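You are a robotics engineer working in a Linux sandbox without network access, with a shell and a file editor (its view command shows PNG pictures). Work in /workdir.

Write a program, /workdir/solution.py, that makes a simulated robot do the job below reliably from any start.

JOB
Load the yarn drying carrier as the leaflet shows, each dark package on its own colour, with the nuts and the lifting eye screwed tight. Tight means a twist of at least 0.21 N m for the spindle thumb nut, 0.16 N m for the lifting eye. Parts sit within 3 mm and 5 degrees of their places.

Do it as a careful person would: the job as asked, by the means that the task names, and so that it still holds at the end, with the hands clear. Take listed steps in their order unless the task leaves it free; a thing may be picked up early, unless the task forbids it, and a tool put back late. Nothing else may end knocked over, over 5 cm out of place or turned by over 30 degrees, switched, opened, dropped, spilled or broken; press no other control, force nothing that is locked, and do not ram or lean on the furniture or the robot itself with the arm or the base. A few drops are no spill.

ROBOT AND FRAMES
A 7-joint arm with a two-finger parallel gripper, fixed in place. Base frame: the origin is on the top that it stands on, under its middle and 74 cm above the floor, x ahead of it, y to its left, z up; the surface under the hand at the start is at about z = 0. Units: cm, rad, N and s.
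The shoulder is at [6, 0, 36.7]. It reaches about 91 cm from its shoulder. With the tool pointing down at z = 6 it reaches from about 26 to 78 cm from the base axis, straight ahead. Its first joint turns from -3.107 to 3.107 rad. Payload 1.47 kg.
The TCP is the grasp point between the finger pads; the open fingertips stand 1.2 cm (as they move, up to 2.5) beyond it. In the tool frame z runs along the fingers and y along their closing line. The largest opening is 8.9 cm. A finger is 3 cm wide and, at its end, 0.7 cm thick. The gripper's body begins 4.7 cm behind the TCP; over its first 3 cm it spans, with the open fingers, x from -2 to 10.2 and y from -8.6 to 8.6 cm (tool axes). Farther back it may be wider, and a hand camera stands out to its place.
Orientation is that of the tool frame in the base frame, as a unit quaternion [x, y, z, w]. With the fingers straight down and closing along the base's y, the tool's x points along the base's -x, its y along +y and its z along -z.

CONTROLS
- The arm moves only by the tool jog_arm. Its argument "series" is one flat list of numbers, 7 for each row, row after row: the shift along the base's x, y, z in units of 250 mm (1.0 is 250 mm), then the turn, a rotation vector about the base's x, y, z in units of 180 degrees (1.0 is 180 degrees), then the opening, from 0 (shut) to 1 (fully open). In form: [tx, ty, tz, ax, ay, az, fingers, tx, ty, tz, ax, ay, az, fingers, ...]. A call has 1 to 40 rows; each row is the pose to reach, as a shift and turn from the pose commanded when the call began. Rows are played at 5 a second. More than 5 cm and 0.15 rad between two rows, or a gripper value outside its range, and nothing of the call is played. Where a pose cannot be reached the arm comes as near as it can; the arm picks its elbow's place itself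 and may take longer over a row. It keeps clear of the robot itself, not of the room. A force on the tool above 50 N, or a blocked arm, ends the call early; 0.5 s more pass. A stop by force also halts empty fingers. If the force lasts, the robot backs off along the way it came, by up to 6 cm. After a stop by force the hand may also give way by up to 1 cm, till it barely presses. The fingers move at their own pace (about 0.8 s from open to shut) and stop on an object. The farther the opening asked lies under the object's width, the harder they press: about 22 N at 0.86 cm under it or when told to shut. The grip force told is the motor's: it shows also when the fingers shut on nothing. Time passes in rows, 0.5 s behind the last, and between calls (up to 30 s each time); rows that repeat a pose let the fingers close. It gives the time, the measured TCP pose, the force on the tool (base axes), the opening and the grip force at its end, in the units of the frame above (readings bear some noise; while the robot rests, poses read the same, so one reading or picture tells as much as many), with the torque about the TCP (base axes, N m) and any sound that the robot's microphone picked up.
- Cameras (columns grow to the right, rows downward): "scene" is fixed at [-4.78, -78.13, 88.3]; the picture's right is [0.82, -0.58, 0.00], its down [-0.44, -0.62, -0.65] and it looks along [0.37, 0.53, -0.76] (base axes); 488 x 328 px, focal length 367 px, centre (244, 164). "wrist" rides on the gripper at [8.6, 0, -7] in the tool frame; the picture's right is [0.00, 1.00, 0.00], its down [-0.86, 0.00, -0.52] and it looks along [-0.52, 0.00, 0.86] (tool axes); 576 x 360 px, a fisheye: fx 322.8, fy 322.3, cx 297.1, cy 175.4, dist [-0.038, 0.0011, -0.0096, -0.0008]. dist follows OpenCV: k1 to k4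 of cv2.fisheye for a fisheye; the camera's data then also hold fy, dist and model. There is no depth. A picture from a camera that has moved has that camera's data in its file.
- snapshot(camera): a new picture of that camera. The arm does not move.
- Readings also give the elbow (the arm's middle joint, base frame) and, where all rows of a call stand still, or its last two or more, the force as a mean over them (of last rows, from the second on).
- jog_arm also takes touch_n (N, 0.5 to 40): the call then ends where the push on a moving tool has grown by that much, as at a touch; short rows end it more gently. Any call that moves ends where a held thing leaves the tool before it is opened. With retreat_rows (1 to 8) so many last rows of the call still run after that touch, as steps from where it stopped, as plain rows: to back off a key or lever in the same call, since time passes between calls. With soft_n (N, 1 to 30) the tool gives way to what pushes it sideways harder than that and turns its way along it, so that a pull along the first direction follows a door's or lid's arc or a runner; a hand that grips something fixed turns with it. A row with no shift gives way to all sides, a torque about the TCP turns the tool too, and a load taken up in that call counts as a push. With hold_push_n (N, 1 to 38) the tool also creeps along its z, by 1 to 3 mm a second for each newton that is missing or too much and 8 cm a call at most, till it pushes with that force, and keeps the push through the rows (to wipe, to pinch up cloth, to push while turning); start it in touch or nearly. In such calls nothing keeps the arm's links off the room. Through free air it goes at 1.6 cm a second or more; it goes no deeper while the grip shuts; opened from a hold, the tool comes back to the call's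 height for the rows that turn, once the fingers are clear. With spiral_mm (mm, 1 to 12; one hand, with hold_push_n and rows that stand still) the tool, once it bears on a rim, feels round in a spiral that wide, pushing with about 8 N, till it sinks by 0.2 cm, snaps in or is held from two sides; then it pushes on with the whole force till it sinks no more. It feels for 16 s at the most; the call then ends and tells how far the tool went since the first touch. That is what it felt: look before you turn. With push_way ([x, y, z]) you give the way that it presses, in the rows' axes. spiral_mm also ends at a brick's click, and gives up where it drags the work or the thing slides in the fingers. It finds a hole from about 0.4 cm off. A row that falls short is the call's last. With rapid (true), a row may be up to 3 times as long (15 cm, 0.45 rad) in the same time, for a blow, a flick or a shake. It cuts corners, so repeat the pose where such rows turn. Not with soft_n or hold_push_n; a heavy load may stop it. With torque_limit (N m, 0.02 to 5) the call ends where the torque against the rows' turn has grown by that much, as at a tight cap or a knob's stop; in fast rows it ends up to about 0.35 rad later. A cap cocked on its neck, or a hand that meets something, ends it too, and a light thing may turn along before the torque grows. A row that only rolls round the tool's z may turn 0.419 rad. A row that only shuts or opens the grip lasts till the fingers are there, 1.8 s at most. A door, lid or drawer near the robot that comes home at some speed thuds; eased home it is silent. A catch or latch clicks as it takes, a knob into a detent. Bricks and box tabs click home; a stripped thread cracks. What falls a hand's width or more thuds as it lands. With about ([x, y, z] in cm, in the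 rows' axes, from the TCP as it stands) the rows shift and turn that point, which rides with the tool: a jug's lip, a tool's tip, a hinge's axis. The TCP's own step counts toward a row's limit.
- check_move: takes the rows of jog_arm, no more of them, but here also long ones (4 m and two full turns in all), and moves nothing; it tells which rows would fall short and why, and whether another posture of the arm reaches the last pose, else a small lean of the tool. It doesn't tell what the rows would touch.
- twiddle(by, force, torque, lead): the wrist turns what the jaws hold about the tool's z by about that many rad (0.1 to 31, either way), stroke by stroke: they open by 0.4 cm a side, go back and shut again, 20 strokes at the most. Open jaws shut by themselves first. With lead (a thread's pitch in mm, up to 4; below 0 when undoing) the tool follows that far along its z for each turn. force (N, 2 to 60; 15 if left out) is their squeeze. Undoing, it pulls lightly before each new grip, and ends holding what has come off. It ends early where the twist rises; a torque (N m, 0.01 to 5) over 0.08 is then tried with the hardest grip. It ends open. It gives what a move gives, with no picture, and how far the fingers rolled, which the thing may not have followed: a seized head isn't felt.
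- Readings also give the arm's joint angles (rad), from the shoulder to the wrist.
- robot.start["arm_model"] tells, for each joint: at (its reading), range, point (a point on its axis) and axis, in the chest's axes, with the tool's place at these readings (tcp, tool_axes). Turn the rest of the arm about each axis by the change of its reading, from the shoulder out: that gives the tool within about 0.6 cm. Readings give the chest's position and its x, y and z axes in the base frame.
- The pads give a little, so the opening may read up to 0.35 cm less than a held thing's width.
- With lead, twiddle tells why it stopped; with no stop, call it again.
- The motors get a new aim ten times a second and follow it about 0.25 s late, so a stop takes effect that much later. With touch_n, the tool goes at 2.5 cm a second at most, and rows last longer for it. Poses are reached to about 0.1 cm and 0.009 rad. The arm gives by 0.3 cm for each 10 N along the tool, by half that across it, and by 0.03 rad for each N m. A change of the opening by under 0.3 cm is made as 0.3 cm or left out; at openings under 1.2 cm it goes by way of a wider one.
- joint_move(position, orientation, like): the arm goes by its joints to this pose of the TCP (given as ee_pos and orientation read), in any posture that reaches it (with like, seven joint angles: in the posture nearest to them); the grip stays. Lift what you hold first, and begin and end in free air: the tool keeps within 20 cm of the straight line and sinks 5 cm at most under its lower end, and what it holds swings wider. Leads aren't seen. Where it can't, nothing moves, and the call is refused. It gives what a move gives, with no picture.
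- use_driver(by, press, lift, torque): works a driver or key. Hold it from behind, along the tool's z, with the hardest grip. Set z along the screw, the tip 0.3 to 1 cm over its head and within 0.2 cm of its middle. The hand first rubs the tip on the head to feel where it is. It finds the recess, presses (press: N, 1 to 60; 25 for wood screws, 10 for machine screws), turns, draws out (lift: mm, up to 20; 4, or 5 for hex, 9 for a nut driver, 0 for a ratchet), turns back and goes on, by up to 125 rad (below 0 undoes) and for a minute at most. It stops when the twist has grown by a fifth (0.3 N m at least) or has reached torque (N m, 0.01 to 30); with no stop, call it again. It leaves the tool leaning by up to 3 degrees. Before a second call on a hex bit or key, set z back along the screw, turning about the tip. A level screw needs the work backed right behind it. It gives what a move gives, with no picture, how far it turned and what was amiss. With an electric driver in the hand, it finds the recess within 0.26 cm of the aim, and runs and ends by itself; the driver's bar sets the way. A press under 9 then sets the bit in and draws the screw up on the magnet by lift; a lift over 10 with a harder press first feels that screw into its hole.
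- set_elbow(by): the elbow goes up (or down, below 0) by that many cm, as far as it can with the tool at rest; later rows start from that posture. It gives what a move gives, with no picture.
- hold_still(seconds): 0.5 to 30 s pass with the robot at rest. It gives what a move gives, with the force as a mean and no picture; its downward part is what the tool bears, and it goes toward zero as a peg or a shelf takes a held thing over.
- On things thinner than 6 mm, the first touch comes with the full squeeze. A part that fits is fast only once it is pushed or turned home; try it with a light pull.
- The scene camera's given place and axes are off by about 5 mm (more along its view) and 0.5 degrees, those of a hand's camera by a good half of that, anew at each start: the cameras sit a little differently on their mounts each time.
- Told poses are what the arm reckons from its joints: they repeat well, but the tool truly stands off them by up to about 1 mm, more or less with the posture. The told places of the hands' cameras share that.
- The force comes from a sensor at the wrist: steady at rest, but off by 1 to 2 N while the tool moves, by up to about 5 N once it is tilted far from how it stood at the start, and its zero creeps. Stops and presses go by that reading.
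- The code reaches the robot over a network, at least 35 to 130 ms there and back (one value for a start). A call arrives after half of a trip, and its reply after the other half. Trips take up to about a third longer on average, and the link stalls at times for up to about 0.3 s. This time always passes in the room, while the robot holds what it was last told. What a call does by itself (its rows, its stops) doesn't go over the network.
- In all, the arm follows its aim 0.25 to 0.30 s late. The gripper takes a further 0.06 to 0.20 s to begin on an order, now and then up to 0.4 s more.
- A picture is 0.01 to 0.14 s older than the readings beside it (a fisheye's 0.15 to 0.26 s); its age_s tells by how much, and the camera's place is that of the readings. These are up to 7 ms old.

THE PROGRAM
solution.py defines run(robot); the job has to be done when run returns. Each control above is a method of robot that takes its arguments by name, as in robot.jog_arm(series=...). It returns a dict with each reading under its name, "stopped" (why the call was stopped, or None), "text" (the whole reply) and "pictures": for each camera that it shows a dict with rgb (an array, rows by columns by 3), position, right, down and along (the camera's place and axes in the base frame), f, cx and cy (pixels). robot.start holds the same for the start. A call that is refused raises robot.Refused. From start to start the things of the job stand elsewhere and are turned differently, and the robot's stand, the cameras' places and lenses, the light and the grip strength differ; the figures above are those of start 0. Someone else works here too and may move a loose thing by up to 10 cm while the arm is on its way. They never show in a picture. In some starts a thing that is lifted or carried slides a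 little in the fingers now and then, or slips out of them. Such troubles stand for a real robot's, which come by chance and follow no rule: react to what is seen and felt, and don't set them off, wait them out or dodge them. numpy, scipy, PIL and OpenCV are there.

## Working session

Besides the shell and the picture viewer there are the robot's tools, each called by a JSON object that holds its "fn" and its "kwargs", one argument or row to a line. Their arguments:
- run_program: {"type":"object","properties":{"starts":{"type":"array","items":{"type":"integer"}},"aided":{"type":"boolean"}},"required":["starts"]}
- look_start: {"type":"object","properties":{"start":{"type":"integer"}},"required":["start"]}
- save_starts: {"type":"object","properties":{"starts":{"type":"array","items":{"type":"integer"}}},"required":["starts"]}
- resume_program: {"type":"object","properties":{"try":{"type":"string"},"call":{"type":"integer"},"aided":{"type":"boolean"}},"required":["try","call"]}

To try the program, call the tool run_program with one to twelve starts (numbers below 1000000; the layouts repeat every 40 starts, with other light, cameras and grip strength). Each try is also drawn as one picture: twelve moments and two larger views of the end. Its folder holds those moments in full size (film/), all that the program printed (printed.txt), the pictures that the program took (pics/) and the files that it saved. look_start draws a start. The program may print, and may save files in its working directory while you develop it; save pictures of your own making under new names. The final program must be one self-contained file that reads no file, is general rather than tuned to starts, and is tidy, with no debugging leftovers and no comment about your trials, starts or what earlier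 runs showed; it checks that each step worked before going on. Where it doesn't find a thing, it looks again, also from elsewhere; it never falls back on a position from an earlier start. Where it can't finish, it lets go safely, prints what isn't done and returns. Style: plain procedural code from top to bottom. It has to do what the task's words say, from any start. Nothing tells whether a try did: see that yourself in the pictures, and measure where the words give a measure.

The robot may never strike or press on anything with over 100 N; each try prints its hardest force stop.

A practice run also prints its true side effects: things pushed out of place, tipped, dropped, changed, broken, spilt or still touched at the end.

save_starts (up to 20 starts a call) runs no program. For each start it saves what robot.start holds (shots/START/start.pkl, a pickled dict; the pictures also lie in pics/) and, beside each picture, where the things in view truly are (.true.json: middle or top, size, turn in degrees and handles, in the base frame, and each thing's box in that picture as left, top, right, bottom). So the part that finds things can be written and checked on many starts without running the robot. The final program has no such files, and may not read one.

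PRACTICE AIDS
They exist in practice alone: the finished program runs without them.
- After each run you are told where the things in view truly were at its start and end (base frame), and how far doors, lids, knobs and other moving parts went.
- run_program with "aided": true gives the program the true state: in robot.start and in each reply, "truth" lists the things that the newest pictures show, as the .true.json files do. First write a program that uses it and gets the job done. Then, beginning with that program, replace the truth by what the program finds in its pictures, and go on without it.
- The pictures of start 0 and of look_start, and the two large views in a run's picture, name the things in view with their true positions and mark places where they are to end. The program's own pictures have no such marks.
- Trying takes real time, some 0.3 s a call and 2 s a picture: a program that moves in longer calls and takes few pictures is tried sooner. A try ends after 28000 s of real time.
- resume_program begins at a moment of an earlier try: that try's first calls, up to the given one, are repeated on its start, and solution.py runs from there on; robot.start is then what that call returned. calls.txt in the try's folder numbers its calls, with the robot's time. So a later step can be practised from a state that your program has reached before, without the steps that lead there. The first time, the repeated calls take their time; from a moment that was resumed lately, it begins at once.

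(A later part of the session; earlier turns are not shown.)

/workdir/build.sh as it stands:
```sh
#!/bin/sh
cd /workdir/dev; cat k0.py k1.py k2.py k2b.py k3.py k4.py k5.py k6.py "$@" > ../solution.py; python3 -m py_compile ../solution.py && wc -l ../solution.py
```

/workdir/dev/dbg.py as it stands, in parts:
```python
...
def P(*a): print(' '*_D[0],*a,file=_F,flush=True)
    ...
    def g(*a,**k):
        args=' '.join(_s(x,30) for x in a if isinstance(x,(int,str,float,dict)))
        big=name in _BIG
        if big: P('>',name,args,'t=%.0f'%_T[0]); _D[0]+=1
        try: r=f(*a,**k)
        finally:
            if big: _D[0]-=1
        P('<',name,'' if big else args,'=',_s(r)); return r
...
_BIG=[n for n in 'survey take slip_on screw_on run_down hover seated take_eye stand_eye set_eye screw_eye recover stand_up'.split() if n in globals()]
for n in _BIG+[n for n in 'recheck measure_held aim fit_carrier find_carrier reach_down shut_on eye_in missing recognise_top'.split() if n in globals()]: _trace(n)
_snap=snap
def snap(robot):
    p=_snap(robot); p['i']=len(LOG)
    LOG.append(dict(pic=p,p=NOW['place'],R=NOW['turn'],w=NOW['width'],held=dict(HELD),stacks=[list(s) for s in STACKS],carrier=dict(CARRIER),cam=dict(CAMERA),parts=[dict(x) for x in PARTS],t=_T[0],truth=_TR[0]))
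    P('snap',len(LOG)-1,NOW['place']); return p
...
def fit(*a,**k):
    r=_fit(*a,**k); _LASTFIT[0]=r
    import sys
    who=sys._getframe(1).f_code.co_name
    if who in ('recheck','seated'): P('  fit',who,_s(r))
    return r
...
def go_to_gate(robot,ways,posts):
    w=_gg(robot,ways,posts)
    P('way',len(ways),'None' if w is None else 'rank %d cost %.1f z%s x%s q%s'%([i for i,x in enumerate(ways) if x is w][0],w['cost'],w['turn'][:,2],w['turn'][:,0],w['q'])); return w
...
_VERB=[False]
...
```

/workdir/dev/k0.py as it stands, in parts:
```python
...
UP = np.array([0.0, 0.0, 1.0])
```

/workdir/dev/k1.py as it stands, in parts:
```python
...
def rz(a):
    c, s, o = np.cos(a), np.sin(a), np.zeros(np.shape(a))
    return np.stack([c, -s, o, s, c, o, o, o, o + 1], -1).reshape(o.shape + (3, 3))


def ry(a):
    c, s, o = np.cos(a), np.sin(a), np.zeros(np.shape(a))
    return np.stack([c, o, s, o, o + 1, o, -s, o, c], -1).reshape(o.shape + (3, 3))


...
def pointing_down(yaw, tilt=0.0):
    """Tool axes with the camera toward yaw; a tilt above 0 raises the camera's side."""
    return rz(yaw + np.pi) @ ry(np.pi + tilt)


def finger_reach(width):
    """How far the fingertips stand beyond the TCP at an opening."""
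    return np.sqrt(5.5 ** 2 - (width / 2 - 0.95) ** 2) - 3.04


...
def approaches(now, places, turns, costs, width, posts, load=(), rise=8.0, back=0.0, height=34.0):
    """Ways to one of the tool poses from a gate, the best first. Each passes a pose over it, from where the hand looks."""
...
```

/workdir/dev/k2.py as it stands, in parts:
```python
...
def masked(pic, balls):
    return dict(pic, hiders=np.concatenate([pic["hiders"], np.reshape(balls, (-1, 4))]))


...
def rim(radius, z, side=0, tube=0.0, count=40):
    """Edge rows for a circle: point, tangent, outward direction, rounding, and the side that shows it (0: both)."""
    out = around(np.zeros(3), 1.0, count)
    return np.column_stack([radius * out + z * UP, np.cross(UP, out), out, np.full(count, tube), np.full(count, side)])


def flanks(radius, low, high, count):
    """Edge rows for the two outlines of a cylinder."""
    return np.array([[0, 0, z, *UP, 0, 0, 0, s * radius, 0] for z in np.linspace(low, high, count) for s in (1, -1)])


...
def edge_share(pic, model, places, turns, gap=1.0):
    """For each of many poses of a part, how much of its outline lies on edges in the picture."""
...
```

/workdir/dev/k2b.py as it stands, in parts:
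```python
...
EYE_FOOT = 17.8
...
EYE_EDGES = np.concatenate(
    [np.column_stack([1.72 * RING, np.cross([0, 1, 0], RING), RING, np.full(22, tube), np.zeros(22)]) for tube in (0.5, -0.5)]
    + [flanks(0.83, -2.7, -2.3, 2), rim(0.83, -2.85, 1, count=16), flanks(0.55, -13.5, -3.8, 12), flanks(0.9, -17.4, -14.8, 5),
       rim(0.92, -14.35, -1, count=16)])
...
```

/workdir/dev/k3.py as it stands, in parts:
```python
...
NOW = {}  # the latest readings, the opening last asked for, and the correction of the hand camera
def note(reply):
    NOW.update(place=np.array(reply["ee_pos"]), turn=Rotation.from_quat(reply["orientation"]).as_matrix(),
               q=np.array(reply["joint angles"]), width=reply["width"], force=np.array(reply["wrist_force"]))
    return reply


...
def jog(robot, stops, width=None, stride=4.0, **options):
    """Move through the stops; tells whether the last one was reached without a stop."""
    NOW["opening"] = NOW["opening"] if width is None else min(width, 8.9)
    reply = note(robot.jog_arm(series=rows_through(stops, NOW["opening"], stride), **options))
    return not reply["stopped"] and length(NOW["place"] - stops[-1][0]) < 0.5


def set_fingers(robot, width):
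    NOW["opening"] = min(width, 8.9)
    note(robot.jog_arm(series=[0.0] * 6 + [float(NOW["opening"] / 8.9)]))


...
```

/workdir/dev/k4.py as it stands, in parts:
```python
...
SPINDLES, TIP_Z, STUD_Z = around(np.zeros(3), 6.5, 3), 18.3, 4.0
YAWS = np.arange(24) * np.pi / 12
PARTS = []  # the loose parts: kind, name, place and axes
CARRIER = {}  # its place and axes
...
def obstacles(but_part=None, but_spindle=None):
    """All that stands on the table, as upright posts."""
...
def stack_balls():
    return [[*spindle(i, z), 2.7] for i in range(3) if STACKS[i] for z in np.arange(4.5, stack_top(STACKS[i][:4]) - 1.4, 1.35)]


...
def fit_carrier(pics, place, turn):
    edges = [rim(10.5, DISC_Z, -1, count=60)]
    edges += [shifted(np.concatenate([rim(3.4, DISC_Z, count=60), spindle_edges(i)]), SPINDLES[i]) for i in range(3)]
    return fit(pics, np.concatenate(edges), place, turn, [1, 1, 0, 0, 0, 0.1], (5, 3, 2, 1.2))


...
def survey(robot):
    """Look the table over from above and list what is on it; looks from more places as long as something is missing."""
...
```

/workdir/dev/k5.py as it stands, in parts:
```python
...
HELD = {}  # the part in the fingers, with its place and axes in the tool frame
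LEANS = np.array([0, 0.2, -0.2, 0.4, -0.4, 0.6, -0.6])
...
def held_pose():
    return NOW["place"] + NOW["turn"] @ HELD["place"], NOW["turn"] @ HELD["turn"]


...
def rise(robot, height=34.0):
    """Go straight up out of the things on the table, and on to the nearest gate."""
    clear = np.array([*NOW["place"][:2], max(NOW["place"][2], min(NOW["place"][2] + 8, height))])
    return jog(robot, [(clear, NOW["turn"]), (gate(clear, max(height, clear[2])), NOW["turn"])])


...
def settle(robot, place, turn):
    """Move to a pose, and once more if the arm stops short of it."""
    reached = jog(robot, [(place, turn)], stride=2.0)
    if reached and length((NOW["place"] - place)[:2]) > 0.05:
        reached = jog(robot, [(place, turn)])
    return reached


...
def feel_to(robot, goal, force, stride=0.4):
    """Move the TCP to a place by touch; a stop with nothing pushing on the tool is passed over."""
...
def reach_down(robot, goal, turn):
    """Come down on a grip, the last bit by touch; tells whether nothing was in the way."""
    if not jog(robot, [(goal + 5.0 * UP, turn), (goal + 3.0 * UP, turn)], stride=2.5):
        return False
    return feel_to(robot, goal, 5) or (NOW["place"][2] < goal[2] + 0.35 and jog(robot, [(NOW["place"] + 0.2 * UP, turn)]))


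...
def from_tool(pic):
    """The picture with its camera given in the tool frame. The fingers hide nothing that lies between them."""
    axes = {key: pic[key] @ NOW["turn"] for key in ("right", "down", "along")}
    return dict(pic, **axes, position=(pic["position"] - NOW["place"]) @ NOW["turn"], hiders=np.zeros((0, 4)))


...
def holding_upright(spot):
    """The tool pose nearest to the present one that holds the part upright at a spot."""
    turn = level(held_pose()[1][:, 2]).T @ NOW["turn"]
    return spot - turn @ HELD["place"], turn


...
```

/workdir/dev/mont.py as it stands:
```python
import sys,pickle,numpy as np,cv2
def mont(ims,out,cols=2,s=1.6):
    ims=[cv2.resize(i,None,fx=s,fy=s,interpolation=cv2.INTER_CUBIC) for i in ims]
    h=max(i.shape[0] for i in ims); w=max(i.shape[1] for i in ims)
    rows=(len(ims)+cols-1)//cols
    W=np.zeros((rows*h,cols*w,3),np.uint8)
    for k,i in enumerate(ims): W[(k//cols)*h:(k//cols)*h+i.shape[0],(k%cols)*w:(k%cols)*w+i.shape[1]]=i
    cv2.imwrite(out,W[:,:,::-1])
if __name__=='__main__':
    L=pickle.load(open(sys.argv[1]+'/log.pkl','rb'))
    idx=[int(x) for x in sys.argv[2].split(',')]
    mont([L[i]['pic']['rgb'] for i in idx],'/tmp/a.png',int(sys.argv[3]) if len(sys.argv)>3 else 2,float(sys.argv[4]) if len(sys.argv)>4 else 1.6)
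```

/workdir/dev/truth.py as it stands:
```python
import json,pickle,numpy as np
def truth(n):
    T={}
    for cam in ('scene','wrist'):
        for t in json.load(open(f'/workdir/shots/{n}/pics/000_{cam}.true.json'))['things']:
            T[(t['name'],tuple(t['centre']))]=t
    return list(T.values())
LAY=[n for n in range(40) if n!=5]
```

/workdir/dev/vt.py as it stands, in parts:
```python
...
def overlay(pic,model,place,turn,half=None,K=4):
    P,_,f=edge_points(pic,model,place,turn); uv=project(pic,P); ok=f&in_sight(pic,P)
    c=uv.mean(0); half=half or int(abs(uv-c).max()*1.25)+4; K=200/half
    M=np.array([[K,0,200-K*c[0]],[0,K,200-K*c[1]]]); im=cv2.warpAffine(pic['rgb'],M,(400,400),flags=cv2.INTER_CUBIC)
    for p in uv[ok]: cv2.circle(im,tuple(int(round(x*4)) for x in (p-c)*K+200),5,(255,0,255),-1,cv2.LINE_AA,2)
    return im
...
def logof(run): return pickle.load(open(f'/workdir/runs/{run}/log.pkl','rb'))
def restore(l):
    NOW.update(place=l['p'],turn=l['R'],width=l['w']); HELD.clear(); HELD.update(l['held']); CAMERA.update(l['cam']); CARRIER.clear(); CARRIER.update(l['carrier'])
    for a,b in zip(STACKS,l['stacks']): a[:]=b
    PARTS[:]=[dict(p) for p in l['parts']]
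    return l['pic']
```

View /workdir/pics/a.png

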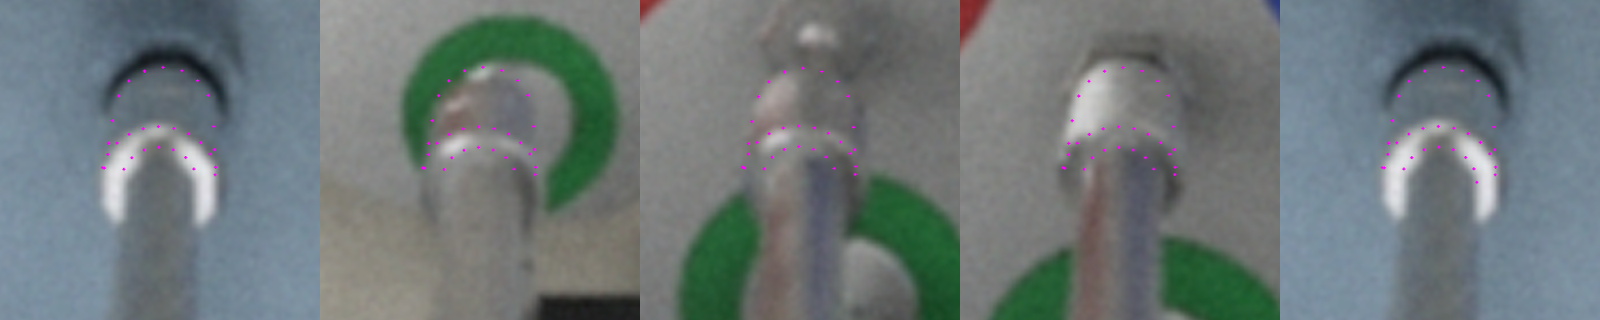

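```bash
cd /workdir/dev; python3 - <<'E'
s=open('dbg.py').read()
s=s.replace(" eye_in missing recognise_top"," eye_in recognise_top").replace("'recheck measure_held aim fit_carrier find_carrier","'recheck measure_held aim find_carrier")
open('dbg.py','w').write(s)
E
cat > e3.py <<'E'

RE=EYE_EDGES[EYE_EDGES[:,2]>-3.2]
ROD=np.concatenate([flanks(0.58,-13,-4,6),flanks(0.9,-17.2,-14.8,3),rim(0.93,-14.35,1,count=24),rim(0.6,-14.3,1,count=16),rim(0.87,-17.8,1,count=16)])
def hang(pics):
    place,turn,q=fit(pics,RE,HELD['place'],HELD['turn'],[.3,.2,.3,.15,.05,.1],(8,5,3,2))
    sw=np.stack([*np.meshgrid(np.arange(-.5,.5,.007),np.arange(-.1,.1,.007))],-1).reshape(-1,2)
    turns=HELD['turn']@Rotation.from_rotvec(np.c_[sw,0*sw[:,0]]).as_matrix()
    s=sum(edge_share(p,ROD,place,turns) for p in pics)/len(pics); k=s.argmax()
    P('hang',place,turn[:,2],q,'foot',place-17.8*turns[k,:,2],s[k])
    return place,turns[k]
def run(robot):
    note(robot.start); NOW["opening"] = 8.9
    rise(robot, 40)
    survey(robot)
    eye = [p for p in PARTS if p['kind'] == 'eye'][0]
    _VERB[0] = True
    standing=eye['turn'][2,2]>.9
    posts = obstacles(but_part=eye)
    a=eye['turn'][:,0]; yaw=np.arctan2(a[1],a[0])+np.pi/2
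    yaws,lean=(g.ravel() for g in np.meshgrid(yaw+np.array([0,np.pi]),LEANS[:1 if standing else 5]))
    turns=pointing_down(yaws,lean)
    beyond=finger_reach(4.4)-(1.2 if standing else .6)
    way = go_to_gate(robot, approaches(NOW["q"], eye['place']-beyond*turns[:,:,2], turns, 5*abs(lean), 5.8, posts, rise=8, height=44), obstacles())
    pics = [snap(robot)]
    jog(robot, [(way["over"]+6*UP, way["turn"])], 5.8); pics.append(snap(robot))
    jog(robot, [(way["over"], way["turn"])]); pics.append(snap(robot))
    place,turn,q=fit(pics,RE,eye['place'],eye['turn'],[.5,.5,.5,.03,.03,.3],(8,5,3,2))
    P('eye',eye['place'],eye['turn'][:,0],'->',place,turn[:,0],turn[:,2],q)
    turn=way['turn']; goal=place-beyond*turn[:,2]
    reach_down(robot,goal,turn)
    if not standing:
        feel_to(robot,goal-.8*UP,4,.15); jog(robot,[(NOW['place']+.15*UP,turn)])
    snap(robot); set_fingers(robot,0); snap(robot)
    PARTS[:] = [p for p in PARTS if p is not eye]
    HELD.update(eye, width=NOW["width"], turn=ry(np.pi)@rz(np.pi/2), place=NOW["turn"].T @ (place - NOW["place"]) * [1, 0, 1])
    for up in (3,5,5,4,4):
        jog(robot,[(NOW['place']+up*UP,turn)],stride=1); pic=snap(robot)
    pics=[from_tool(pic)]
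    jog(robot,[(way['gate'],turn)]); pics.append(from_tool(snap(robot)))
    HELD['place'],HELD['turn']=hang(pics)
    posts = obstacles()
    turns = rz(YAWS) @ HELD["turn"].T
    gap = np.cos(3 * (np.arctan2(turns[:, 1, 0], turns[:, 0, 0]) - np.arctan2(CARRIER["turn"][1, 0], CARRIER["turn"][0, 0])))
    places = CARRIER["place"] + (STUD_Z + EYE_FOOT) * UP - turns @ HELD["place"]
    way = go_to_gate(robot, approaches(NOW["q"], places, turns, 3 * (gap + 1), 5.6, posts, rise=17, height=44), posts)
    pics=[from_tool(snap(robot))]
    jog(robot, [(way["over"], way["turn"])]); pics.append(from_tool(snap(robot)))
    HELD['place'],HELD['turn']=hang(pics)
    jog(robot,[holding_upright(CARRIER['place']+(STUD_Z+EYE_FOOT+15)*UP)]); pics=[from_tool(snap(robot))]
    jog(robot,[holding_upright(CARRIER['place']+(STUD_Z+EYE_FOOT+8)*UP)],stride=2); pics.append(from_tool(snap(robot)))
    jog(robot,[holding_upright(CARRIER['place']+(STUD_Z+EYE_FOOT+3)*UP)],stride=2); pic=snap(robot); pics.append(from_tool(pic))
    HELD['place'],HELD['turn']=hang(pics)
    place, turn, quality = fit_carrier([masked(pic, stack_balls())], CARRIER["place"], CARRIER["turn"])
    CARRIER.update(place=place, turn=turn)
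    settle(robot, *holding_upright(place + (STUD_Z + EYE_FOOT + 1.0) * UP))
    feel_to(robot, NOW["place"] - 2.5 * UP, 3, 0.2)
    P('foot', held_pose()[0] - EYE_FOOT * held_pose()[1][:, 2]); snap(robot)
    note(robot.jog_arm(series=[0.0] * 35, hold_push_n=5, spiral_mm=3, push_way=[0, 0, -1]))
    P('foot', held_pose()[0] - EYE_FOOT * held_pose()[1][:, 2]); snap(robot)
    set_fingers(robot,5.8); snap(robot)
    jog(robot, [(NOW['place'] + 7 * UP, NOW['turn'])]); snap(robot)
E
cd ..; ./build.sh e3.py dbg.py
```

```text
1350 ../solution.py
```

{"fn": "run_program", "kwargs": {
  "starts": [2,10,11,14],
  "aided": true
}}

```text
start 2: the program crashed; ended at 81 s after 43 calls; force stops 0; side effects: none; picture: runs/017_start2/film.png
truly, at the start (base frame, cm): drying carrier middle [26.6, 13.3, 9.2], turned -85.0 degrees; red yarn package middle [38.7, 38.0, 3.4], turned 59.0 degrees; pink yarn package middle [20.5, 50.3, 3.4], turned -89.0 degrees; package spacer middle [39.5, -4.8, 1.1], turned -90.0 degrees; top plate middle [30.0, -4.8, 1.1], turned -90.0 degrees; green yarn package middle [26.3, 35.5, 3.4], turned -79.0 degrees; yellow yarn package middle [27.5, 52.8, 3.5], turned -1.0 degrees; package spacer middle [39.5, -13.0, 1.1], turned -90.0 degrees; top plate middle [30.0, -13.0, 1.1], turned -90.0 degrees; blue yarn package middle [29.1, 44.4, 3.4], turned 75.0 degrees; white yarn package middle [39.5, 50.6, 3.4], turned -89.0 degrees; package spacer middle [36.9, -33.9, 0.6], turned 16.0 degrees; top plate middle [27.3, -33.7, 0.6], turned -168.0 degrees; spindle thumb nut middle [20.5, -4.8, 1.4], turned -90.0 degrees; spindle thumb nut middle [22.5, -12.1, 1.4], turned 134.0 degrees; spindle thumb nut middle [20.5, -21.2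, 1.4], turned -90.0 degrees
truly, at the end (base frame, cm): drying carrier middle [26.6, 13.3, 9.2], turned -85.0 degrees; red yarn package middle [38.7, 38.0, 3.4], turned 59.0 degrees; pink yarn package middle [20.5, 50.3, 3.4], turned -89.0 degrees; package spacer middle [39.5, -4.8, 1.1], turned -90.0 degrees; top plate middle [30.0, -4.8, 1.1], turned -90.0 degrees; green yarn package middle [26.3, 35.5, 3.4], turned -79.0 degrees; yellow yarn package middle [27.5, 52.8, 3.5], turned -1.0 degrees; package spacer middle [39.5, -13.0, 1.1], turned -90.0 degrees; top plate middle [30.0, -13.0, 1.1], turned -90.0 degrees; blue yarn package middle [29.1, 44.4, 3.4], turned 75.0 degrees; white yarn package middle [39.5, 50.6, 3.4], turned -89.0 degrees; package spacer middle [36.9, -33.9, 0.6], turned 16.0 degrees; top plate middle [27.3, -33.7, 0.6], turned -168.0 degrees; spindle thumb nut middle [20.5, -4.8, 1.4], turned -90.0 degrees; spindle thumb nut middle [22.5, -12.1, 1.4], turned 134.0 degrees; spindle thumb nut middle [20.5, -21.2, 1.4], turned -90.0 degrees
stacks [0, 0, 0] t 80 cpu 27
Traceback (most recent call last):
  File "solution.py", line 1348, in run
    try: _run(_R(robot))
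         ~~~~^^^^^^^^^^^
  File "solution.py", line 1245, in run
    jog(robot, [(way["over"]+6*UP, way["turn"])], 5.8); pics.append(snap(robot))
                 ~~~^^^^^^^^
TypeError: 'NoneType' object is not subscriptable

start 10: the program ran to its end; ended at 147 s after 108 calls; force stops 0; side effects: none; picture: runs/017_start10/film.png
truly, at the start (base frame, cm): drying carrier middle [25.1, 13.3, 9.2], turned -88.0 degrees; red yarn package middle [39.0, 36.2, 3.4], turned -4.0 degrees; pink yarn package middle [21.5, 50.1, 3.4], turned -95.0 degrees; package spacer middle [39.5, -4.8, 1.1], turned -90.0 degrees; top plate middle [30.0, -4.8, 1.1], turned -90.0 degrees; green yarn package middle [20.2, 34.2, 3.4], turned -95.0 degrees; yellow yarn package middle [27.2, 41.6, 3.4], turned -127.0 degrees; package spacer middle [39.5, -13.0, 1.1], turned -90.0 degrees; top plate middle [26.2, -31.4, 0.6], turned 79.0 degrees; blue yarn package middle [31.0, 49.3, 3.4], turned -95.0 degrees; white yarn package middle [40.4, 48.5, 3.4], turned -95.0 degrees; package spacer middle [39.5, -21.2, 1.1], turned -90.0 degrees; top plate middle [37.3, -33.0, 0.6], turned -19.0 degrees; spindle thumb nut middle [23.4, -3.8, 1.4], turned -142.0 degrees; spindle thumb nut middle [21.7, -10.9, 1.4], turned 102.0 degrees; spindle thumb nut middle [20.5, -21.2, 1.4], turned -90.0 degrees
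truly, at the end (base frame, cm): drying carrier middle [25.1, 13.3, 9.2], turned -88.0 degrees; red yarn package middle [38.9, 36.2, 3.4], turned -4.0 degrees; pink yarn package middle [21.5, 50.1, 3.4], turned -95.0 degrees; package spacer middle [39.5, -4.8, 1.1], turned -90.0 degrees; top plate middle [30.0, -4.8, 1.1], turned -90.0 degrees; green yarn package middle [20.2, 34.2, 3.4], turned -95.0 degrees; yellow yarn package middle [27.2, 41.6, 3.4], turned -127.0 degrees; package spacer middle [39.5, -13.0, 1.1], turned -90.0 degrees; top plate middle [26.2, -31.4, 0.6], turned 79.0 degrees; blue yarn package middle [31.0, 49.3, 3.4], turned -95.0 degrees; white yarn package middle [40.4, 48.5, 3.4], turned -95.0 degrees; package spacer middle [39.5, -21.2, 1.1], turned -90.0 degrees; top plate middle [37.3, -33.0, 0.6], turned -19.0 degrees; spindle thumb nut middle [23.4, -3.8, 1.4], turned -142.0 degrees; spindle thumb nut middle [21.7, -10.9, 1.4], turned 102.0 degrees; spindle thumb nut middle [20.5, -21.2, 1.4], turned -90.0 degrees
stacks [0, 0, 0] t 147 cpu 30

start 11: the program ran to its end; ended at 174 s after 112 calls; force stops 0; side effects: none; picture: runs/017_start11/film.png
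truly, at the start (base frame, cm): drying carrier middle [32.9, 14.3, 9.2], turned -180.0 degrees; red yarn package middle [37.4, 30.2, 3.6], turned -93.0 degrees; pink yarn package middle [20.5, 49.0, 3.4], turned -90.0 degrees; package spacer middle [39.5, -4.8, 1.1], turned -90.0 degrees; top plate middle [30.0, -4.8, 1.1], turned -90.0 degrees; green yarn package middle [19.6, 36.4, 3.4], turned -27.0 degrees; yellow yarn package middle [30.0, 33.0, 3.4], turned -90.0 degrees; package spacer middle [39.5, -13.0, 1.1], turned -90.0 degrees; top plate middle [31.8, -17.8, 1.1], turned -65.0 degrees; blue yarn package middle [30.6, 44.3, 3.4], turned -134.0 degrees; white yarn package middle [39.5, 49.0, 3.4], turned -90.0 degrees; package spacer middle [27.5, -30.8, 0.6], turned 59.0 degrees; top plate middle [38.0, -31.3, 0.6], turned -17.0 degrees; spindle thumb nut middle [23.0, -4.1, 1.4], turned -4.0 degrees; spindle thumb nut middle [20.5, -13.0, 1.4], turned -90.0 degrees; spindle thumb nut middle [22.3, -22.4, 1.4], turned -117.0 degrees
truly, at the end (base frame, cm): drying carrier middle [32.9, 14.3, 9.2], turned -180.0 degrees; red yarn package middle [37.4, 30.2, 3.5], turned -93.0 degrees; pink yarn package middle [20.5, 49.0, 3.4], turned -90.0 degrees; package spacer middle [39.5, -4.8, 1.1], turned -90.0 degrees; top plate middle [30.0, -4.8, 1.1], turned -90.0 degrees; green yarn package middle [19.6, 36.4, 3.4], turned -27.0 degrees; yellow yarn package middle [30.0, 33.0, 3.4], turned -90.0 degrees; package spacer middle [39.5, -13.0, 1.1], turned -90.0 degrees; top plate middle [31.8, -17.8, 1.1], turned -65.0 degrees; blue yarn package middle [30.6, 44.3, 3.4], turned -134.0 degrees; white yarn package middle [39.5, 49.1, 3.4], turned -76.0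 degrees; package spacer middle [27.5, -30.8, 0.6], turned 59.0 degrees; top plate middle [38.0, -31.3, 0.6], turned -17.0 degrees; spindle thumb nut middle [23.0, -4.1, 1.4], turned -4.0 degrees; spindle thumb nut middle [20.5, -13.0, 1.4], turned -90.0 degrees; spindle thumb nut middle [22.3, -22.4, 1.4], turned -117.0 degrees
stacks [0, 0, 0] t 174 cpu 31

start 14: the program ran to its end; ended at 172 s after 111 calls; force stops 0; side effects: none; picture: runs/017_start14/film.png
truly, at the start (base frame, cm): drying carrier middle [39.2, -3.7, 9.2], turned -39.0 degrees; red yarn package middle [58.3, 2.5, 3.4], turned -135.0 degrees; pink yarn package middle [55.1, 17.2, 3.4], turned 39.0 degrees; package spacer middle [3.3, -30.2, 0.6], turned 112.0 degrees; top plate middle [8.2, -44.0, 0.6], turned 136.0 degrees; green yarn package middle [44.9, 15.9, 3.4], turned -135.0 degrees; yellow yarn package middle [51.6, 9.2, 3.4], turned -135.0 degrees; package spacer middle [25.8, -30.0, 1.1], turned -135.0 degrees; top plate middle [22.5, -23.5, 1.1], turned -159.0 degrees; blue yarn package middle [66.7, 19.5, 3.5], turned -32.0 degrees; white yarn package middle [70.0, 10.2, 3.5], turned -28.0 degrees; package spacer middle [20.0, -35.8, 1.1], turned -135.0 degrees; top plate middle [13.3, -29.1, 1.1], turned -135.0 degrees; spindle thumb nut middle [18.2, -10.8, 1.4], turned -135.0 degrees; spindle thumb nut middle [12.4, -16.6, 1.4], turned -135.0 degrees; lifting eye middle [51.4, 21.4, 1.4], turned 162.0 degrees
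truly, at the end (base frame, cm): drying carrier middle [39.2, -3.7, 9.2], turned -39.0 degrees; red yarn package middle [58.7, 2.3, 3.4], turned -137.0 degrees; pink yarn package middle [56.0, 17.1, 3.4], turned 37.0 degrees; package spacer middle [3.3, -30.2, 0.6], turned 112.0 degrees; top plate middle [8.2, -44.0, 0.6], turned 136.0 degrees; green yarn package middle [45.7, 16.1, 3.4], turned -137.0 degrees; yellow yarn package middle [52.2, 9.2, 3.4], turned -137.0 degrees; package spacer middle [25.8, -30.0, 1.1], turned -135.0 degrees; top plate middle [22.5, -23.5, 1.1], turned -159.0 degrees; blue yarn package middle [67.7, 19.0, 3.5], turned -35.0 degrees; white yarn package middle [70.6, 9.6, 3.5], turned -30.0 degrees; package spacer middle [20.0, -35.8, 1.1], turned -135.0 degrees; top plate middle [13.3, -29.1, 1.1], turned -135.0 degrees; spindle thumb nut middle [18.2, -10.8, 1.4], turned -135.0 degrees; spindle thumb nut middle [12.4, -16.6, 1.4], turned -135.0 degrees; spindle thumb nut middle [8.5, -21.4, 1.4], turned -12.0 degrees
stacks [0, 0, 0] t 171 cpu 32
```

```bash
cd /workdir; for n in 10 11 14; do echo == $n; sed -n '/< survey/,$p' runs/017_start$n/trace.txt | grep -v "^snap\|joint_move" | sed 's/jog_arm //; s/STOP stopped in row.*/STOP/' | cut -c1-170; done; cd dev; cat > t1.py <<'E'
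from vt import *
ims=[]
for n,idx in ((11,(15,16,17,19,21,27)),(14,(15,16,17,19,21,27))):
    L=logof('017_start%d'%n); ims+=[L[i]['pic']['rgb'] for i in idx]
mont(ims,'/workdir/pics/a.png',3,1)
E
python3 t1.py
```

```text
== 10
 < survey  = True
 way 29 rank 0 cost 0.7 z[-0. -0. -1.] x[ 0.26  0.96 -0.  ] q[ 0.27  0.1   0.67  2.36 -0.09  0.71 -0.3 ]
 snap 12 [31.63 34.78 43.92]
 #45  p [31.58 34.77 33.77] w 5.8 F [-0.2, -0.1, -0.2] T [0.01, -0.03, 0.01]   
 snap 13 [31.61 34.78 33.77]
 #48  p [31.57 34.72 27.79] w 5.8 F [-0.1, 0.2, 0.0] T [-0.03, -0.02, 0.01]   
 snap 14 [31.59 34.71 27.81]
 eye [31.6  34.76 18.65] [ 0.96 -0.26 -0.  ] -> [31.73 34.78 18.5 ] [ 0.95 -0.3   0.02] [-0.01  0.02  1.  ] 0.5822094229443188
 #51  p [31.73 34.78 22.54] w 5.8 F [-0.1, 0.1, 0.1] T [-0.01, 0.0, 0.0]   
 #52 {'touch_n': 5} p [31.77 34.83 19.72] w 5.8 F [0.0, 0.1, 0.2] T [-0.01, 0.0, 0.0]   
 < reach_down  = True
 snap 15 [31.77 34.83 19.72]
 #55  p [31.77 34.83 19.72] w 4.12 F [0.1, 0.1, 0.2] T [-0.02, 0.02, 0.01]   
 snap 16 [31.77 34.83 19.72]
 #58  p [31.72 34.81 22.73] w 4.12 F [0.0, 0.2, -2.5] T [-0.02, -0.02, 0.0]   
 snap 17 [31.71 34.82 22.71]
 #61  p [31.69 34.79 27.74] w 4.12 F [0.0, 0.2, -2.4] T [-0.03, 0.01, 0.0]   
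 snap 18 [31.68 34.8  27.7 ]
 #64  p [31.74 34.74 32.76] w 4.12 F [-0.2, 0.0, -2.4] T [0.0, -0.03, 0.0]   
 snap 19 [31.7  34.72 32.72]
 #67  p [31.7  34.76 36.73] w 4.12 F [0.0, -0.1, -2.4] T [0.01, 0.0, -0.01]   
 snap 20 [31.69 34.76 36.68]
 #70  p [31.68 34.78 40.75] w 4.12 F [-0.2, 0.0, -2.5] T [0.01, -0.03, 0.0]   
 snap 21 [31.67 34.78 40.71]
 #73  p [31.57 34.71 43.95] w 4.12 F [0.0, 0.0, -2.4] T [0.01, 0.01, 0.0]   
 snap 22 [31.66 34.78 44.01]
 hang [-0.52  0.12  1.75] [-0.04 -0.   -1.  ] 0.743682287347251 foot [ 0.05  0.03 19.54] 0.5621490478515625
 way 126 rank 0 cost 0.5 z[-0.03 -0.   -1.  ] x[ 1.   -0.   -0.03] q[ 0.47 -0.72  0.13  2.91  0.12  0.98  0.5 ]
 snap 23 [26.59 14.15 44.01]
 #79  p [25.76 13.5  40.48] w 4.12 F [-0.3, 0.1, -2.3] T [-0.03, -0.04, 0.0]   
 snap 24 [25.77 13.51 40.51]
 hang [-0.58  0.04  1.76] [-0.03 -0.02 -1.  ] 0.6741862926427971 foot [ 0.19 -0.02 19.55] 0.6276971462161042
 #82  p [25.8  13.42 38.57] w 4.12 F [-0.1, 0.0, -2.3] T [0.0, -0.03, 0.01]   
 snap 25 [25.78 13.42 38.58]
 #85  p [25.76 13.48 31.49] w 4.12 F [0.3, 0.2, -2.0] T [-0.03, 0.02, 0.01]   
 snap 26 [25.78 13.44 31.51]
 #88  p [25.85 13.5  26.49] w 4.12 F [-0.1, 0.2, -2.4] T [-0.03, -0.02, 0.0]   
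 snap 27 [25.85 13.49 26.53]
 hang [-0.54  0.04  1.77] [-0.02  0.03 -1.  ] 0.6346061406125785 foot [ 0.17  0.02 19.56] 0.611904824426932
 #91  p [25.67 13.46 24.62] w 4.12 F [0.0, 0.1, -2.3] T [-0.02, -0.01, 0.0]   
 #92  p [25.74 13.51 24.54] w 4.12 F [0.0, 0.1, -2.4] T [-0.02, -0.01, 0.01]   
 #93 {'touch_n': 3} p [25.75 13.46 23.48] w 4.12 F [0.1, 0.0, -2.7] T [-0.01, 0.01, 0.0] STOP
 #94 {'touch_n': 4.5} p [25.77 13.43 23.41] w 4.12 F [-0.1, 0.2, -2.5] T [-0.03, -0.02, 0.01] STOP
 #95 {'touch_n': 6} p [25.54 13.36 23.04] w 4.12 F [-6.9, 0.6, 0.1] T [-0.04, 0.13, -0.04] STOP
 foot [24.85 13.3   3.49]
 snap 28 [25.54 13.38 23.04]
 #98 {'hold_push_n': 5, 'spiral_mm': 3, 'push_way': [0, 0, -1]} p [25.5  13.35 23.04] w 4.12 F [1.2, 0.7, -2.3] T [0.0, -0.05, 0.01] STOP
 foot [25.04 13.33  3.48]
 snap 29 [25.5  13.36 23.04]
 #101  p [25.5  13.36 23.04] w 5.76 F [0.0, 0.2, -0.2] T [-0.03, 0.01, 0.0]   
 snap 30 [25.5  13.36 23.04]
 #104  p [25.47 13.42 30.07] w 5.76 F [-0.1, 0.1, -0.3] T [-0.01, -0.01, 0.01]   
 snap 31 [25.47 13.4  30.05]
== 11
 < survey  = True
 way 35 rank 0 cost 0.7 z[-0. -0. -1.] x[ 0.74  0.67 -0.  ] q[ 0.94  1.42 -0.16  0.63  0.17  1.1   0.1 ]
 snap 12 [42.69 44.96 44.02]
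 #47  p [51.11 55.34 16.68] w 5.81 F [0.3, 0.0, 0.2] T [0.04, 0.04, 0.0]   
 snap 13 [51.04 55.24 16.53]
 #50  p [51.09 55.35 10.52] w 5.81 F [0.1, 0.1, 0.1] T [-0.01, 0.02, 0.01]   
 snap 14 [51.14 55.33 10.5 ]
 eye [51.09 55.27  0.79] [-0.67  0.74  0.06] -> [50.87 54.83  0.42] [-0.73  0.65 -0.2 ] [ 0.68  0.7  -0.21] 0.6582364931329163
 #53  p [50.88 54.79  5.12] w 5.81 F [0.3, -0.3, -0.3] T [0.04, 0.04, 0.0]   
 #54 {'touch_n': 5} p [50.87 54.83  2.17] w 5.81 F [1.2, 0.9, 1.5] T [0.11, 0.05, -0.04]   
 < reach_down  = True
 #55 {'touch_n': 4} p [50.84 54.82  2.17] w 5.81 F [0.2, -0.7, 1.4] T [0.09, 0.02, -0.01] STOP
 #56 {'touch_n': 5.5} p [50.9  54.89  2.17] w 5.81 F [-0.4, -0.6, 0.7] T [0.06, 0.03, 0.02] STOP
 #57 {'touch_n': 7} p [50.92 54.87  2.17] w 5.81 F [-0.1, -0.6, 0.8] T [0.06, 0.05, 0.02] STOP
 #58  p [50.79 54.81  2.26] w 5.81 F [0.3, -0.2, -0.2] T [0.03, 0.06, 0.0]   
 snap 15 [50.8  54.81  2.27]
 #61  p [50.88 54.78  2.41] w 4.14 F [2.4, 0.5, 1.4] T [0.07, -0.01, 0.05]   
 snap 16 [50.88 54.77  2.41]
 #64  p [50.81 54.76  5.29] w 4.11 F [0.3, 0.1, -1.6] T [0.06, 0.02, -0.02]   
 snap 17 [50.81 54.75  5.28]
 #67  p [50.84 54.78 10.33] w 4.11 F [1.4, 0.4, -0.9] T [-0.03, 0.04, 0.06]   
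 snap 18 [50.79 54.81 10.24]
 #70  p [50.81 54.84 15.31] w 4.11 F [0.6, -0.3, -1.6] T [0.03, 0.02, 0.03]   
 snap 19 [50.8  54.85 15.3 ]
 #73  p [50.74 54.84 19.25] w 0.0 F [0.2, -0.5, 0.0] T [0.07, 0.04, 0.01] STOP
 snap 20 [50.76 54.83 19.24]
 #76  p [50.78 54.8  23.35] w 0.0 F [0.2, -0.2, 0.0] T [0.03, 0.03, -0.01]   
 snap 21 [50.77 54.8  23.34]
 #79  p [42.65 45.   44.07] w 0.0 F [0.1, 0.0, 0.3] T [-0.01, 0.03, -0.01]   
 snap 22 [42.69 45.02 44.  ]
 hang [-0.42 -0.14  2.29] [-0.05 -0.12 -0.99] 0.28918761207366656 foot [-6.58  0.14 18.99] 0.512663907782976
 way 121 rank 0 cost 0.7 z[ 0.02 -0.35 -0.94] x[-0.   -0.94  0.35] q[ 0.92 -0.27 -0.23  2.56 -0.38  1.1   2.5 ]
 snap 23 [32.85 14.83 43.95]
 #85  p [32.82 14.83 41.11] w 0.0 F [0.0, -0.9, 0.0] T [0.13, 0.02, 0.01]   
 snap 24 [32.81 14.83 41.13]
 hang [-0.28 -0.17  2.27] [ 0.36 -0.1  -0.93] 0.3872102343906699 foot [-10.23  -0.99  17.01] 0.6092601073415655
 #88  p [32.98 15.48 38.88] w 0.0 F [0.2, -0.3, -0.1] T [0.05, 0.06, -0.02]   
 snap 25 [32.98 15.47 38.88]
 #91  p [32.96 15.49 31.77] w 0.0 F [0.3, -0.5, 0.1] T [0.07, 0.06, -0.02]   
 snap 26 [32.96 15.48 31.76]
 #94  p [32.86 15.42 26.79] w 0.0 F [-0.2, -0.4, 0.0] T [0.06, 0.0, 0.02]   
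 snap 27 [32.86 15.44 26.83]
 hang [-0.27 -0.18  2.36] [ 0.45 -0.08 -0.89] 0.262084266111042 foot [-10.47  -0.96  16.92] 0.6096929086221231
 #97  p [32.83 15.45 24.94] w 0.0 F [0.1, -0.2, -0.1] T [0.01, 0.04, 0.01]   
 #98  p [32.69 15.46 24.91] w 0.0 F [-0.2, -0.3, 0.2] T [0.05, 0.0, 0.02]   
 #99 {'touch_n': 3} p [32.76 15.47 22.37] w 0.0 F [0.1, -0.9, -0.1] T [0.09, 0.04, 0.0]   
 foot [32.75 14.31  2.48]
 snap 28 [32.76 15.48 22.38]
 #102 {'hold_push_n': 5, 'spiral_mm': 3, 'push_way': [0, 0, -1]} p [32.61 15.16 14.4 ] w 0.0 F [0.4, -0.7, 0.0] T [0.08, 0.08, -0.03]  {'the tool went since the first tou
 foot [32.62 14.14 -5.5 ]
 snap 29 [32.61 15.16 14.4 ]
 #105  p [32.6  15.15 14.39] w 5.77 F [0.6, -1.1, -0.3] T [0.1, 0.1, -0.05]   
 snap 30 [32.6  15.15 14.39]
 #108  p [32.61 15.15 21.38] w 5.77 F [0.6, -0.2, -0.1] T [0.03, 0.1, -0.04]   
 snap 31 [32.62 15.15 21.37]
== 14
 < survey  = True
 way 138 rank 0 cost 0.2 z[ 0.  0. -1.] x[-0.33 -0.95 -0.  ] q[ 0.48  0.78  0.06  1.84 -0.09  0.52  2.5 ]
 snap 12 [53.83 28.55 43.98]
 #45  p [53.76 28.7  17.23] w 5.81 F [0.3, 0.2, 0.1] T [-0.04, 0.05, 0.0]   
 snap 13 [53.76 28.63 17.19]
 #48  p [53.85 28.59 11.15] w 5.81 F [0.2, -0.1, 0.3] T [0.01, 0.02, 0.0]   
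 snap 14 [53.82 28.6  11.17]
 eye [53.79 28.61  1.44] [-0.9   0.31  0.3 ] -> [53.83 28.52  1.36] [-0.89  0.32  0.33] [0.34 0.94 0.  ] 0.8345781346041486
 #51  p [53.79 28.52  6.03] w 5.81 F [-0.1, 0.0, 0.1] T [-0.01, -0.02, 0.01]   
 #52 {'touch_n': 5} p [53.87 28.53  3.78] w 5.81 F [-0.8, -0.6, 1.9] T [-0.01, -0.01, -0.02] STOP
 #53 {'touch_n': 6.5} p [53.83 28.56  3.75] w 5.81 F [-0.7, 0.6, 1.3] T [-0.02, 0.02, 0.0] STOP
 #54 {'touch_n': 8} p [53.93 28.5   3.7 ] w 5.81 F [-0.9, 0.2, 2.2] T [-0.04, -0.05, 0.01] STOP
 < reach_down  = False
 #55 {'touch_n': 4} p [53.87 28.5   3.73] w 5.81 F [-0.7, 0.1, 1.5] T [-0.04, -0.02, 0.0] STOP
 #56 {'touch_n': 5.5} p [53.85 28.49  3.7 ] w 5.84 F [-0.6, -0.6, 3.4] T [-0.07, -0.08, -0.01] STOP
 #57 {'touch_n': 7} p [53.94 28.49  3.67] w 5.84 F [-0.3, -0.5, 3.5] T [-0.08, -0.09, 0.0] STOP
 #58  p [53.79 28.53  3.78] w 5.81 F [-0.4, -0.4, 2.7] T [-0.03, -0.04, -0.02]   
 snap 15 [53.78 28.53  3.78]
 #61  p [53.6  29.12  4.48] w 0.0 F [-7.4, 2.6, 15.8] T [-0.01, 0.24, -0.03]   
 snap 16 [53.61 29.11  4.49]
 #64  p [53.77 28.41  5.74] w 0.0 F [0.1, 0.0, -0.1] T [0.0, 0.01, 0.01] STOP
 snap 17 [53.77 28.41  5.75]
 #67  p [53.67 28.4  10.76] w 0.0 F [-0.1, 0.1, 0.1] T [-0.01, -0.02, 0.01]   
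 snap 18 [53.69 28.4  10.75]
 #70  p [53.74 28.34 15.75] w 0.0 F [-0.3, 0.3, -0.1] T [-0.05, -0.05, 0.01]   
 snap 19 [53.75 28.35 15.74]
 #73  p [53.76 28.42 19.74] w 0.0 F [0.0, 0.8, 0.2] T [-0.1, 0.02, 0.0]   
 snap 20 [53.74 28.39 19.71]
 #76  p [53.74 28.4  23.74] w 0.0 F [-0.2, 0.1, -0.1] T [-0.01, -0.04, 0.0]   
 snap 21 [53.75 28.4  23.71]
 #79  p [53.76 28.65 43.93] w 0.0 F [-0.3, 0.1, -0.4] T [-0.01, -0.03, 0.01]   
 snap 22 [53.8  28.64 44.  ]
 hang [0.41 0.22 3.1 ] [ 0.08  0.05 -1.  ] 0.16023951707980094 foot [ 3.33 -0.86 20.62] 0.4634773834891941
 way 141 rank 0 cost 0.6 z[-0.1   0.14 -0.98] x[ 0.25 -0.95 -0.16] q[ 0.08 -0.25 -0.25  2.51  0.07  0.99  1.1 ]
 snap 23 [39.67 -3.71 43.97]
 #85  p [39.55 -3.71 41.94] w 0.0 F [0.0, -0.4, 0.3] T [0.04, -0.01, -0.01]   
 snap 24 [39.56 -3.71 41.94]
 hang [0.27 0.32 3.14] [-0.07  0.08 -0.99] 0.19698429913890245 foot [ 5.2  -1.2  20.17] 0.45660072824229364
 #88  p [39.96 -4.11 39.84] w 0.0 F [0.2, 0.1, 0.3] T [-0.03, 0.02, 0.01]   
 snap 25 [39.95 -4.1  39.84]
 #91  p [39.92 -4.19 32.86] w 0.0 F [0.1, -0.1, 0.2] T [0.0, 0.02, 0.0]   
 snap 26 [39.92 -4.18 32.84]
 #94  p [39.9 -4.2 27.8] w 0.0 F [0.0, 0.1, 0.0] T [-0.02, 0.01, 0.0]   
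 snap 27 [39.91 -4.18 27.82]
 hang [0.15 0.48 3.08] [-0.26  0.04 -0.96] 0.2349856299753387 foot [ 5.5  -1.62 19.92] 0.4453807360884072
 #97  p [40.2  -4.25 25.76] w 0.0 F [0.1, 0.1, 0.0] T [-0.01, 0.02, 0.01]   
 #98 {'touch_n': 3} p [40.16 -4.22 23.22] w 0.0 F [0.3, -0.1, 0.1] T [0.0, 0.05, 0.01]   
 foot [39.15 -3.77  2.52]
 snap 28 [40.18 -4.23 23.24]
 #101 {'hold_push_n': 5, 'spiral_mm': 3, 'push_way': [0, 0, -1]} p [40.03 -4.01 15.22] w 0.0 F [0.4, 0.1, 0.1] T [-0.02, 0.06, 0.02]  {'the tool went since the first touc
 foot [38.98 -3.47 -5.48]
 snap 29 [40.03 -4.01 15.22]
 #104  p [39.9  -3.83 15.16] w 5.71 F [-3.0, 3.8, 1.0] T [-0.08, -0.09, 0.19]   
 snap 30 [39.9  -3.83 15.16]
 #107  p [40.04 -4.02 22.26] w 5.77 F [-0.1, -0.1, 0.2] T [0.0, 0.0, 0.0]   
 snap 31 [40.03 -4.02 22.22]
```

View /workdir/pics/a.png

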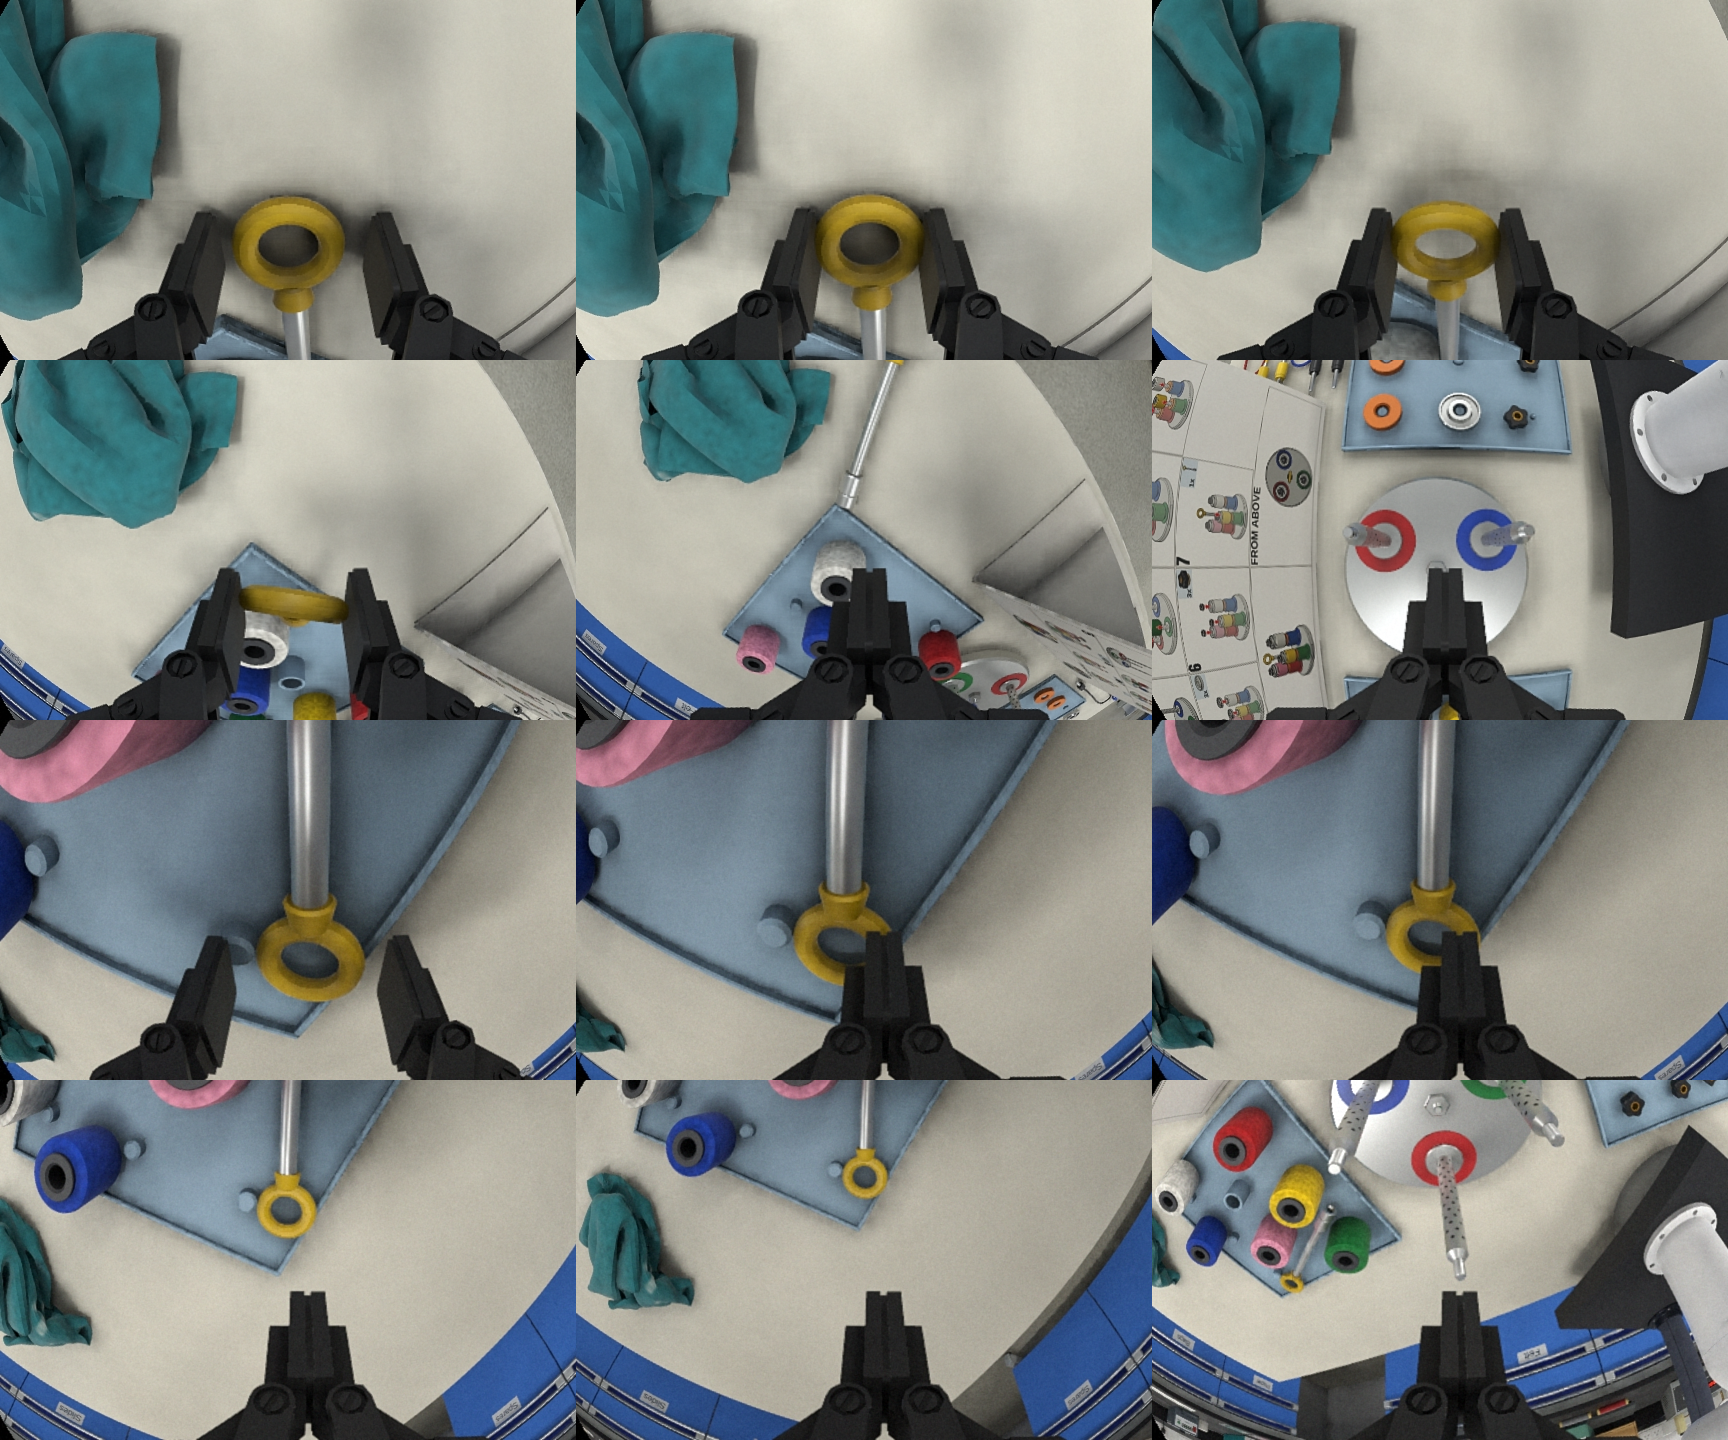

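```bash
cd /workdir/dev; cat > t1.py <<'E'
from vt import *
ims=[]
for n,idx in ((14,(13,14,15)),(11,(13,14,15)),(10,(13,14,30))):
    L=logof('017_start%d'%n); pics=[restore(L[i]) for i in idx]; restore(L[idx[0]]); e=[p for p in PARTS if p['kind']=='eye'][0]
    if n==10: pics=pics[:2]
    place,turn,q=fit(pics,EYE_EDGES,e['place'],e['turn'],[.5,.5,.5,.1,.1,.3],(8,5,3,2,1.5)); print(place,turn[:,2],turn[:,0],q)
    for p in pics[-2:]: ims.append(overlay(p,EYE_EDGES[EYE_EDGES[:,2]>-6],place,turn))
    if n==14:
        ims.append(overlay(pics[0],EYE_EDGES[EYE_EDGES[:,2]<-11],place,turn))
L=logof('017_start11'); p=restore(L[21]); ims.append(cv2.resize(p['rgb'][60:160,230:330],(400,400),interpolation=cv2.INTER_CUBIC))
mont(ims,'/workdir/pics/a.png',4,1)
E
python3 t1.py
```

```text
[53.83 28.48  1.48] [ 0.34  0.94 -0.02] [-0.9   0.33  0.3 ] 0.7478337117747301
[50.82 54.79  0.35] [ 0.71  0.67 -0.23] [-0.71  0.68 -0.19] 0.5315834720638595
[31.76 34.55 18.11] [ 0.   -0.01  1.  ] [ 0.96 -0.27 -0.01] 0.6131873240331783
```

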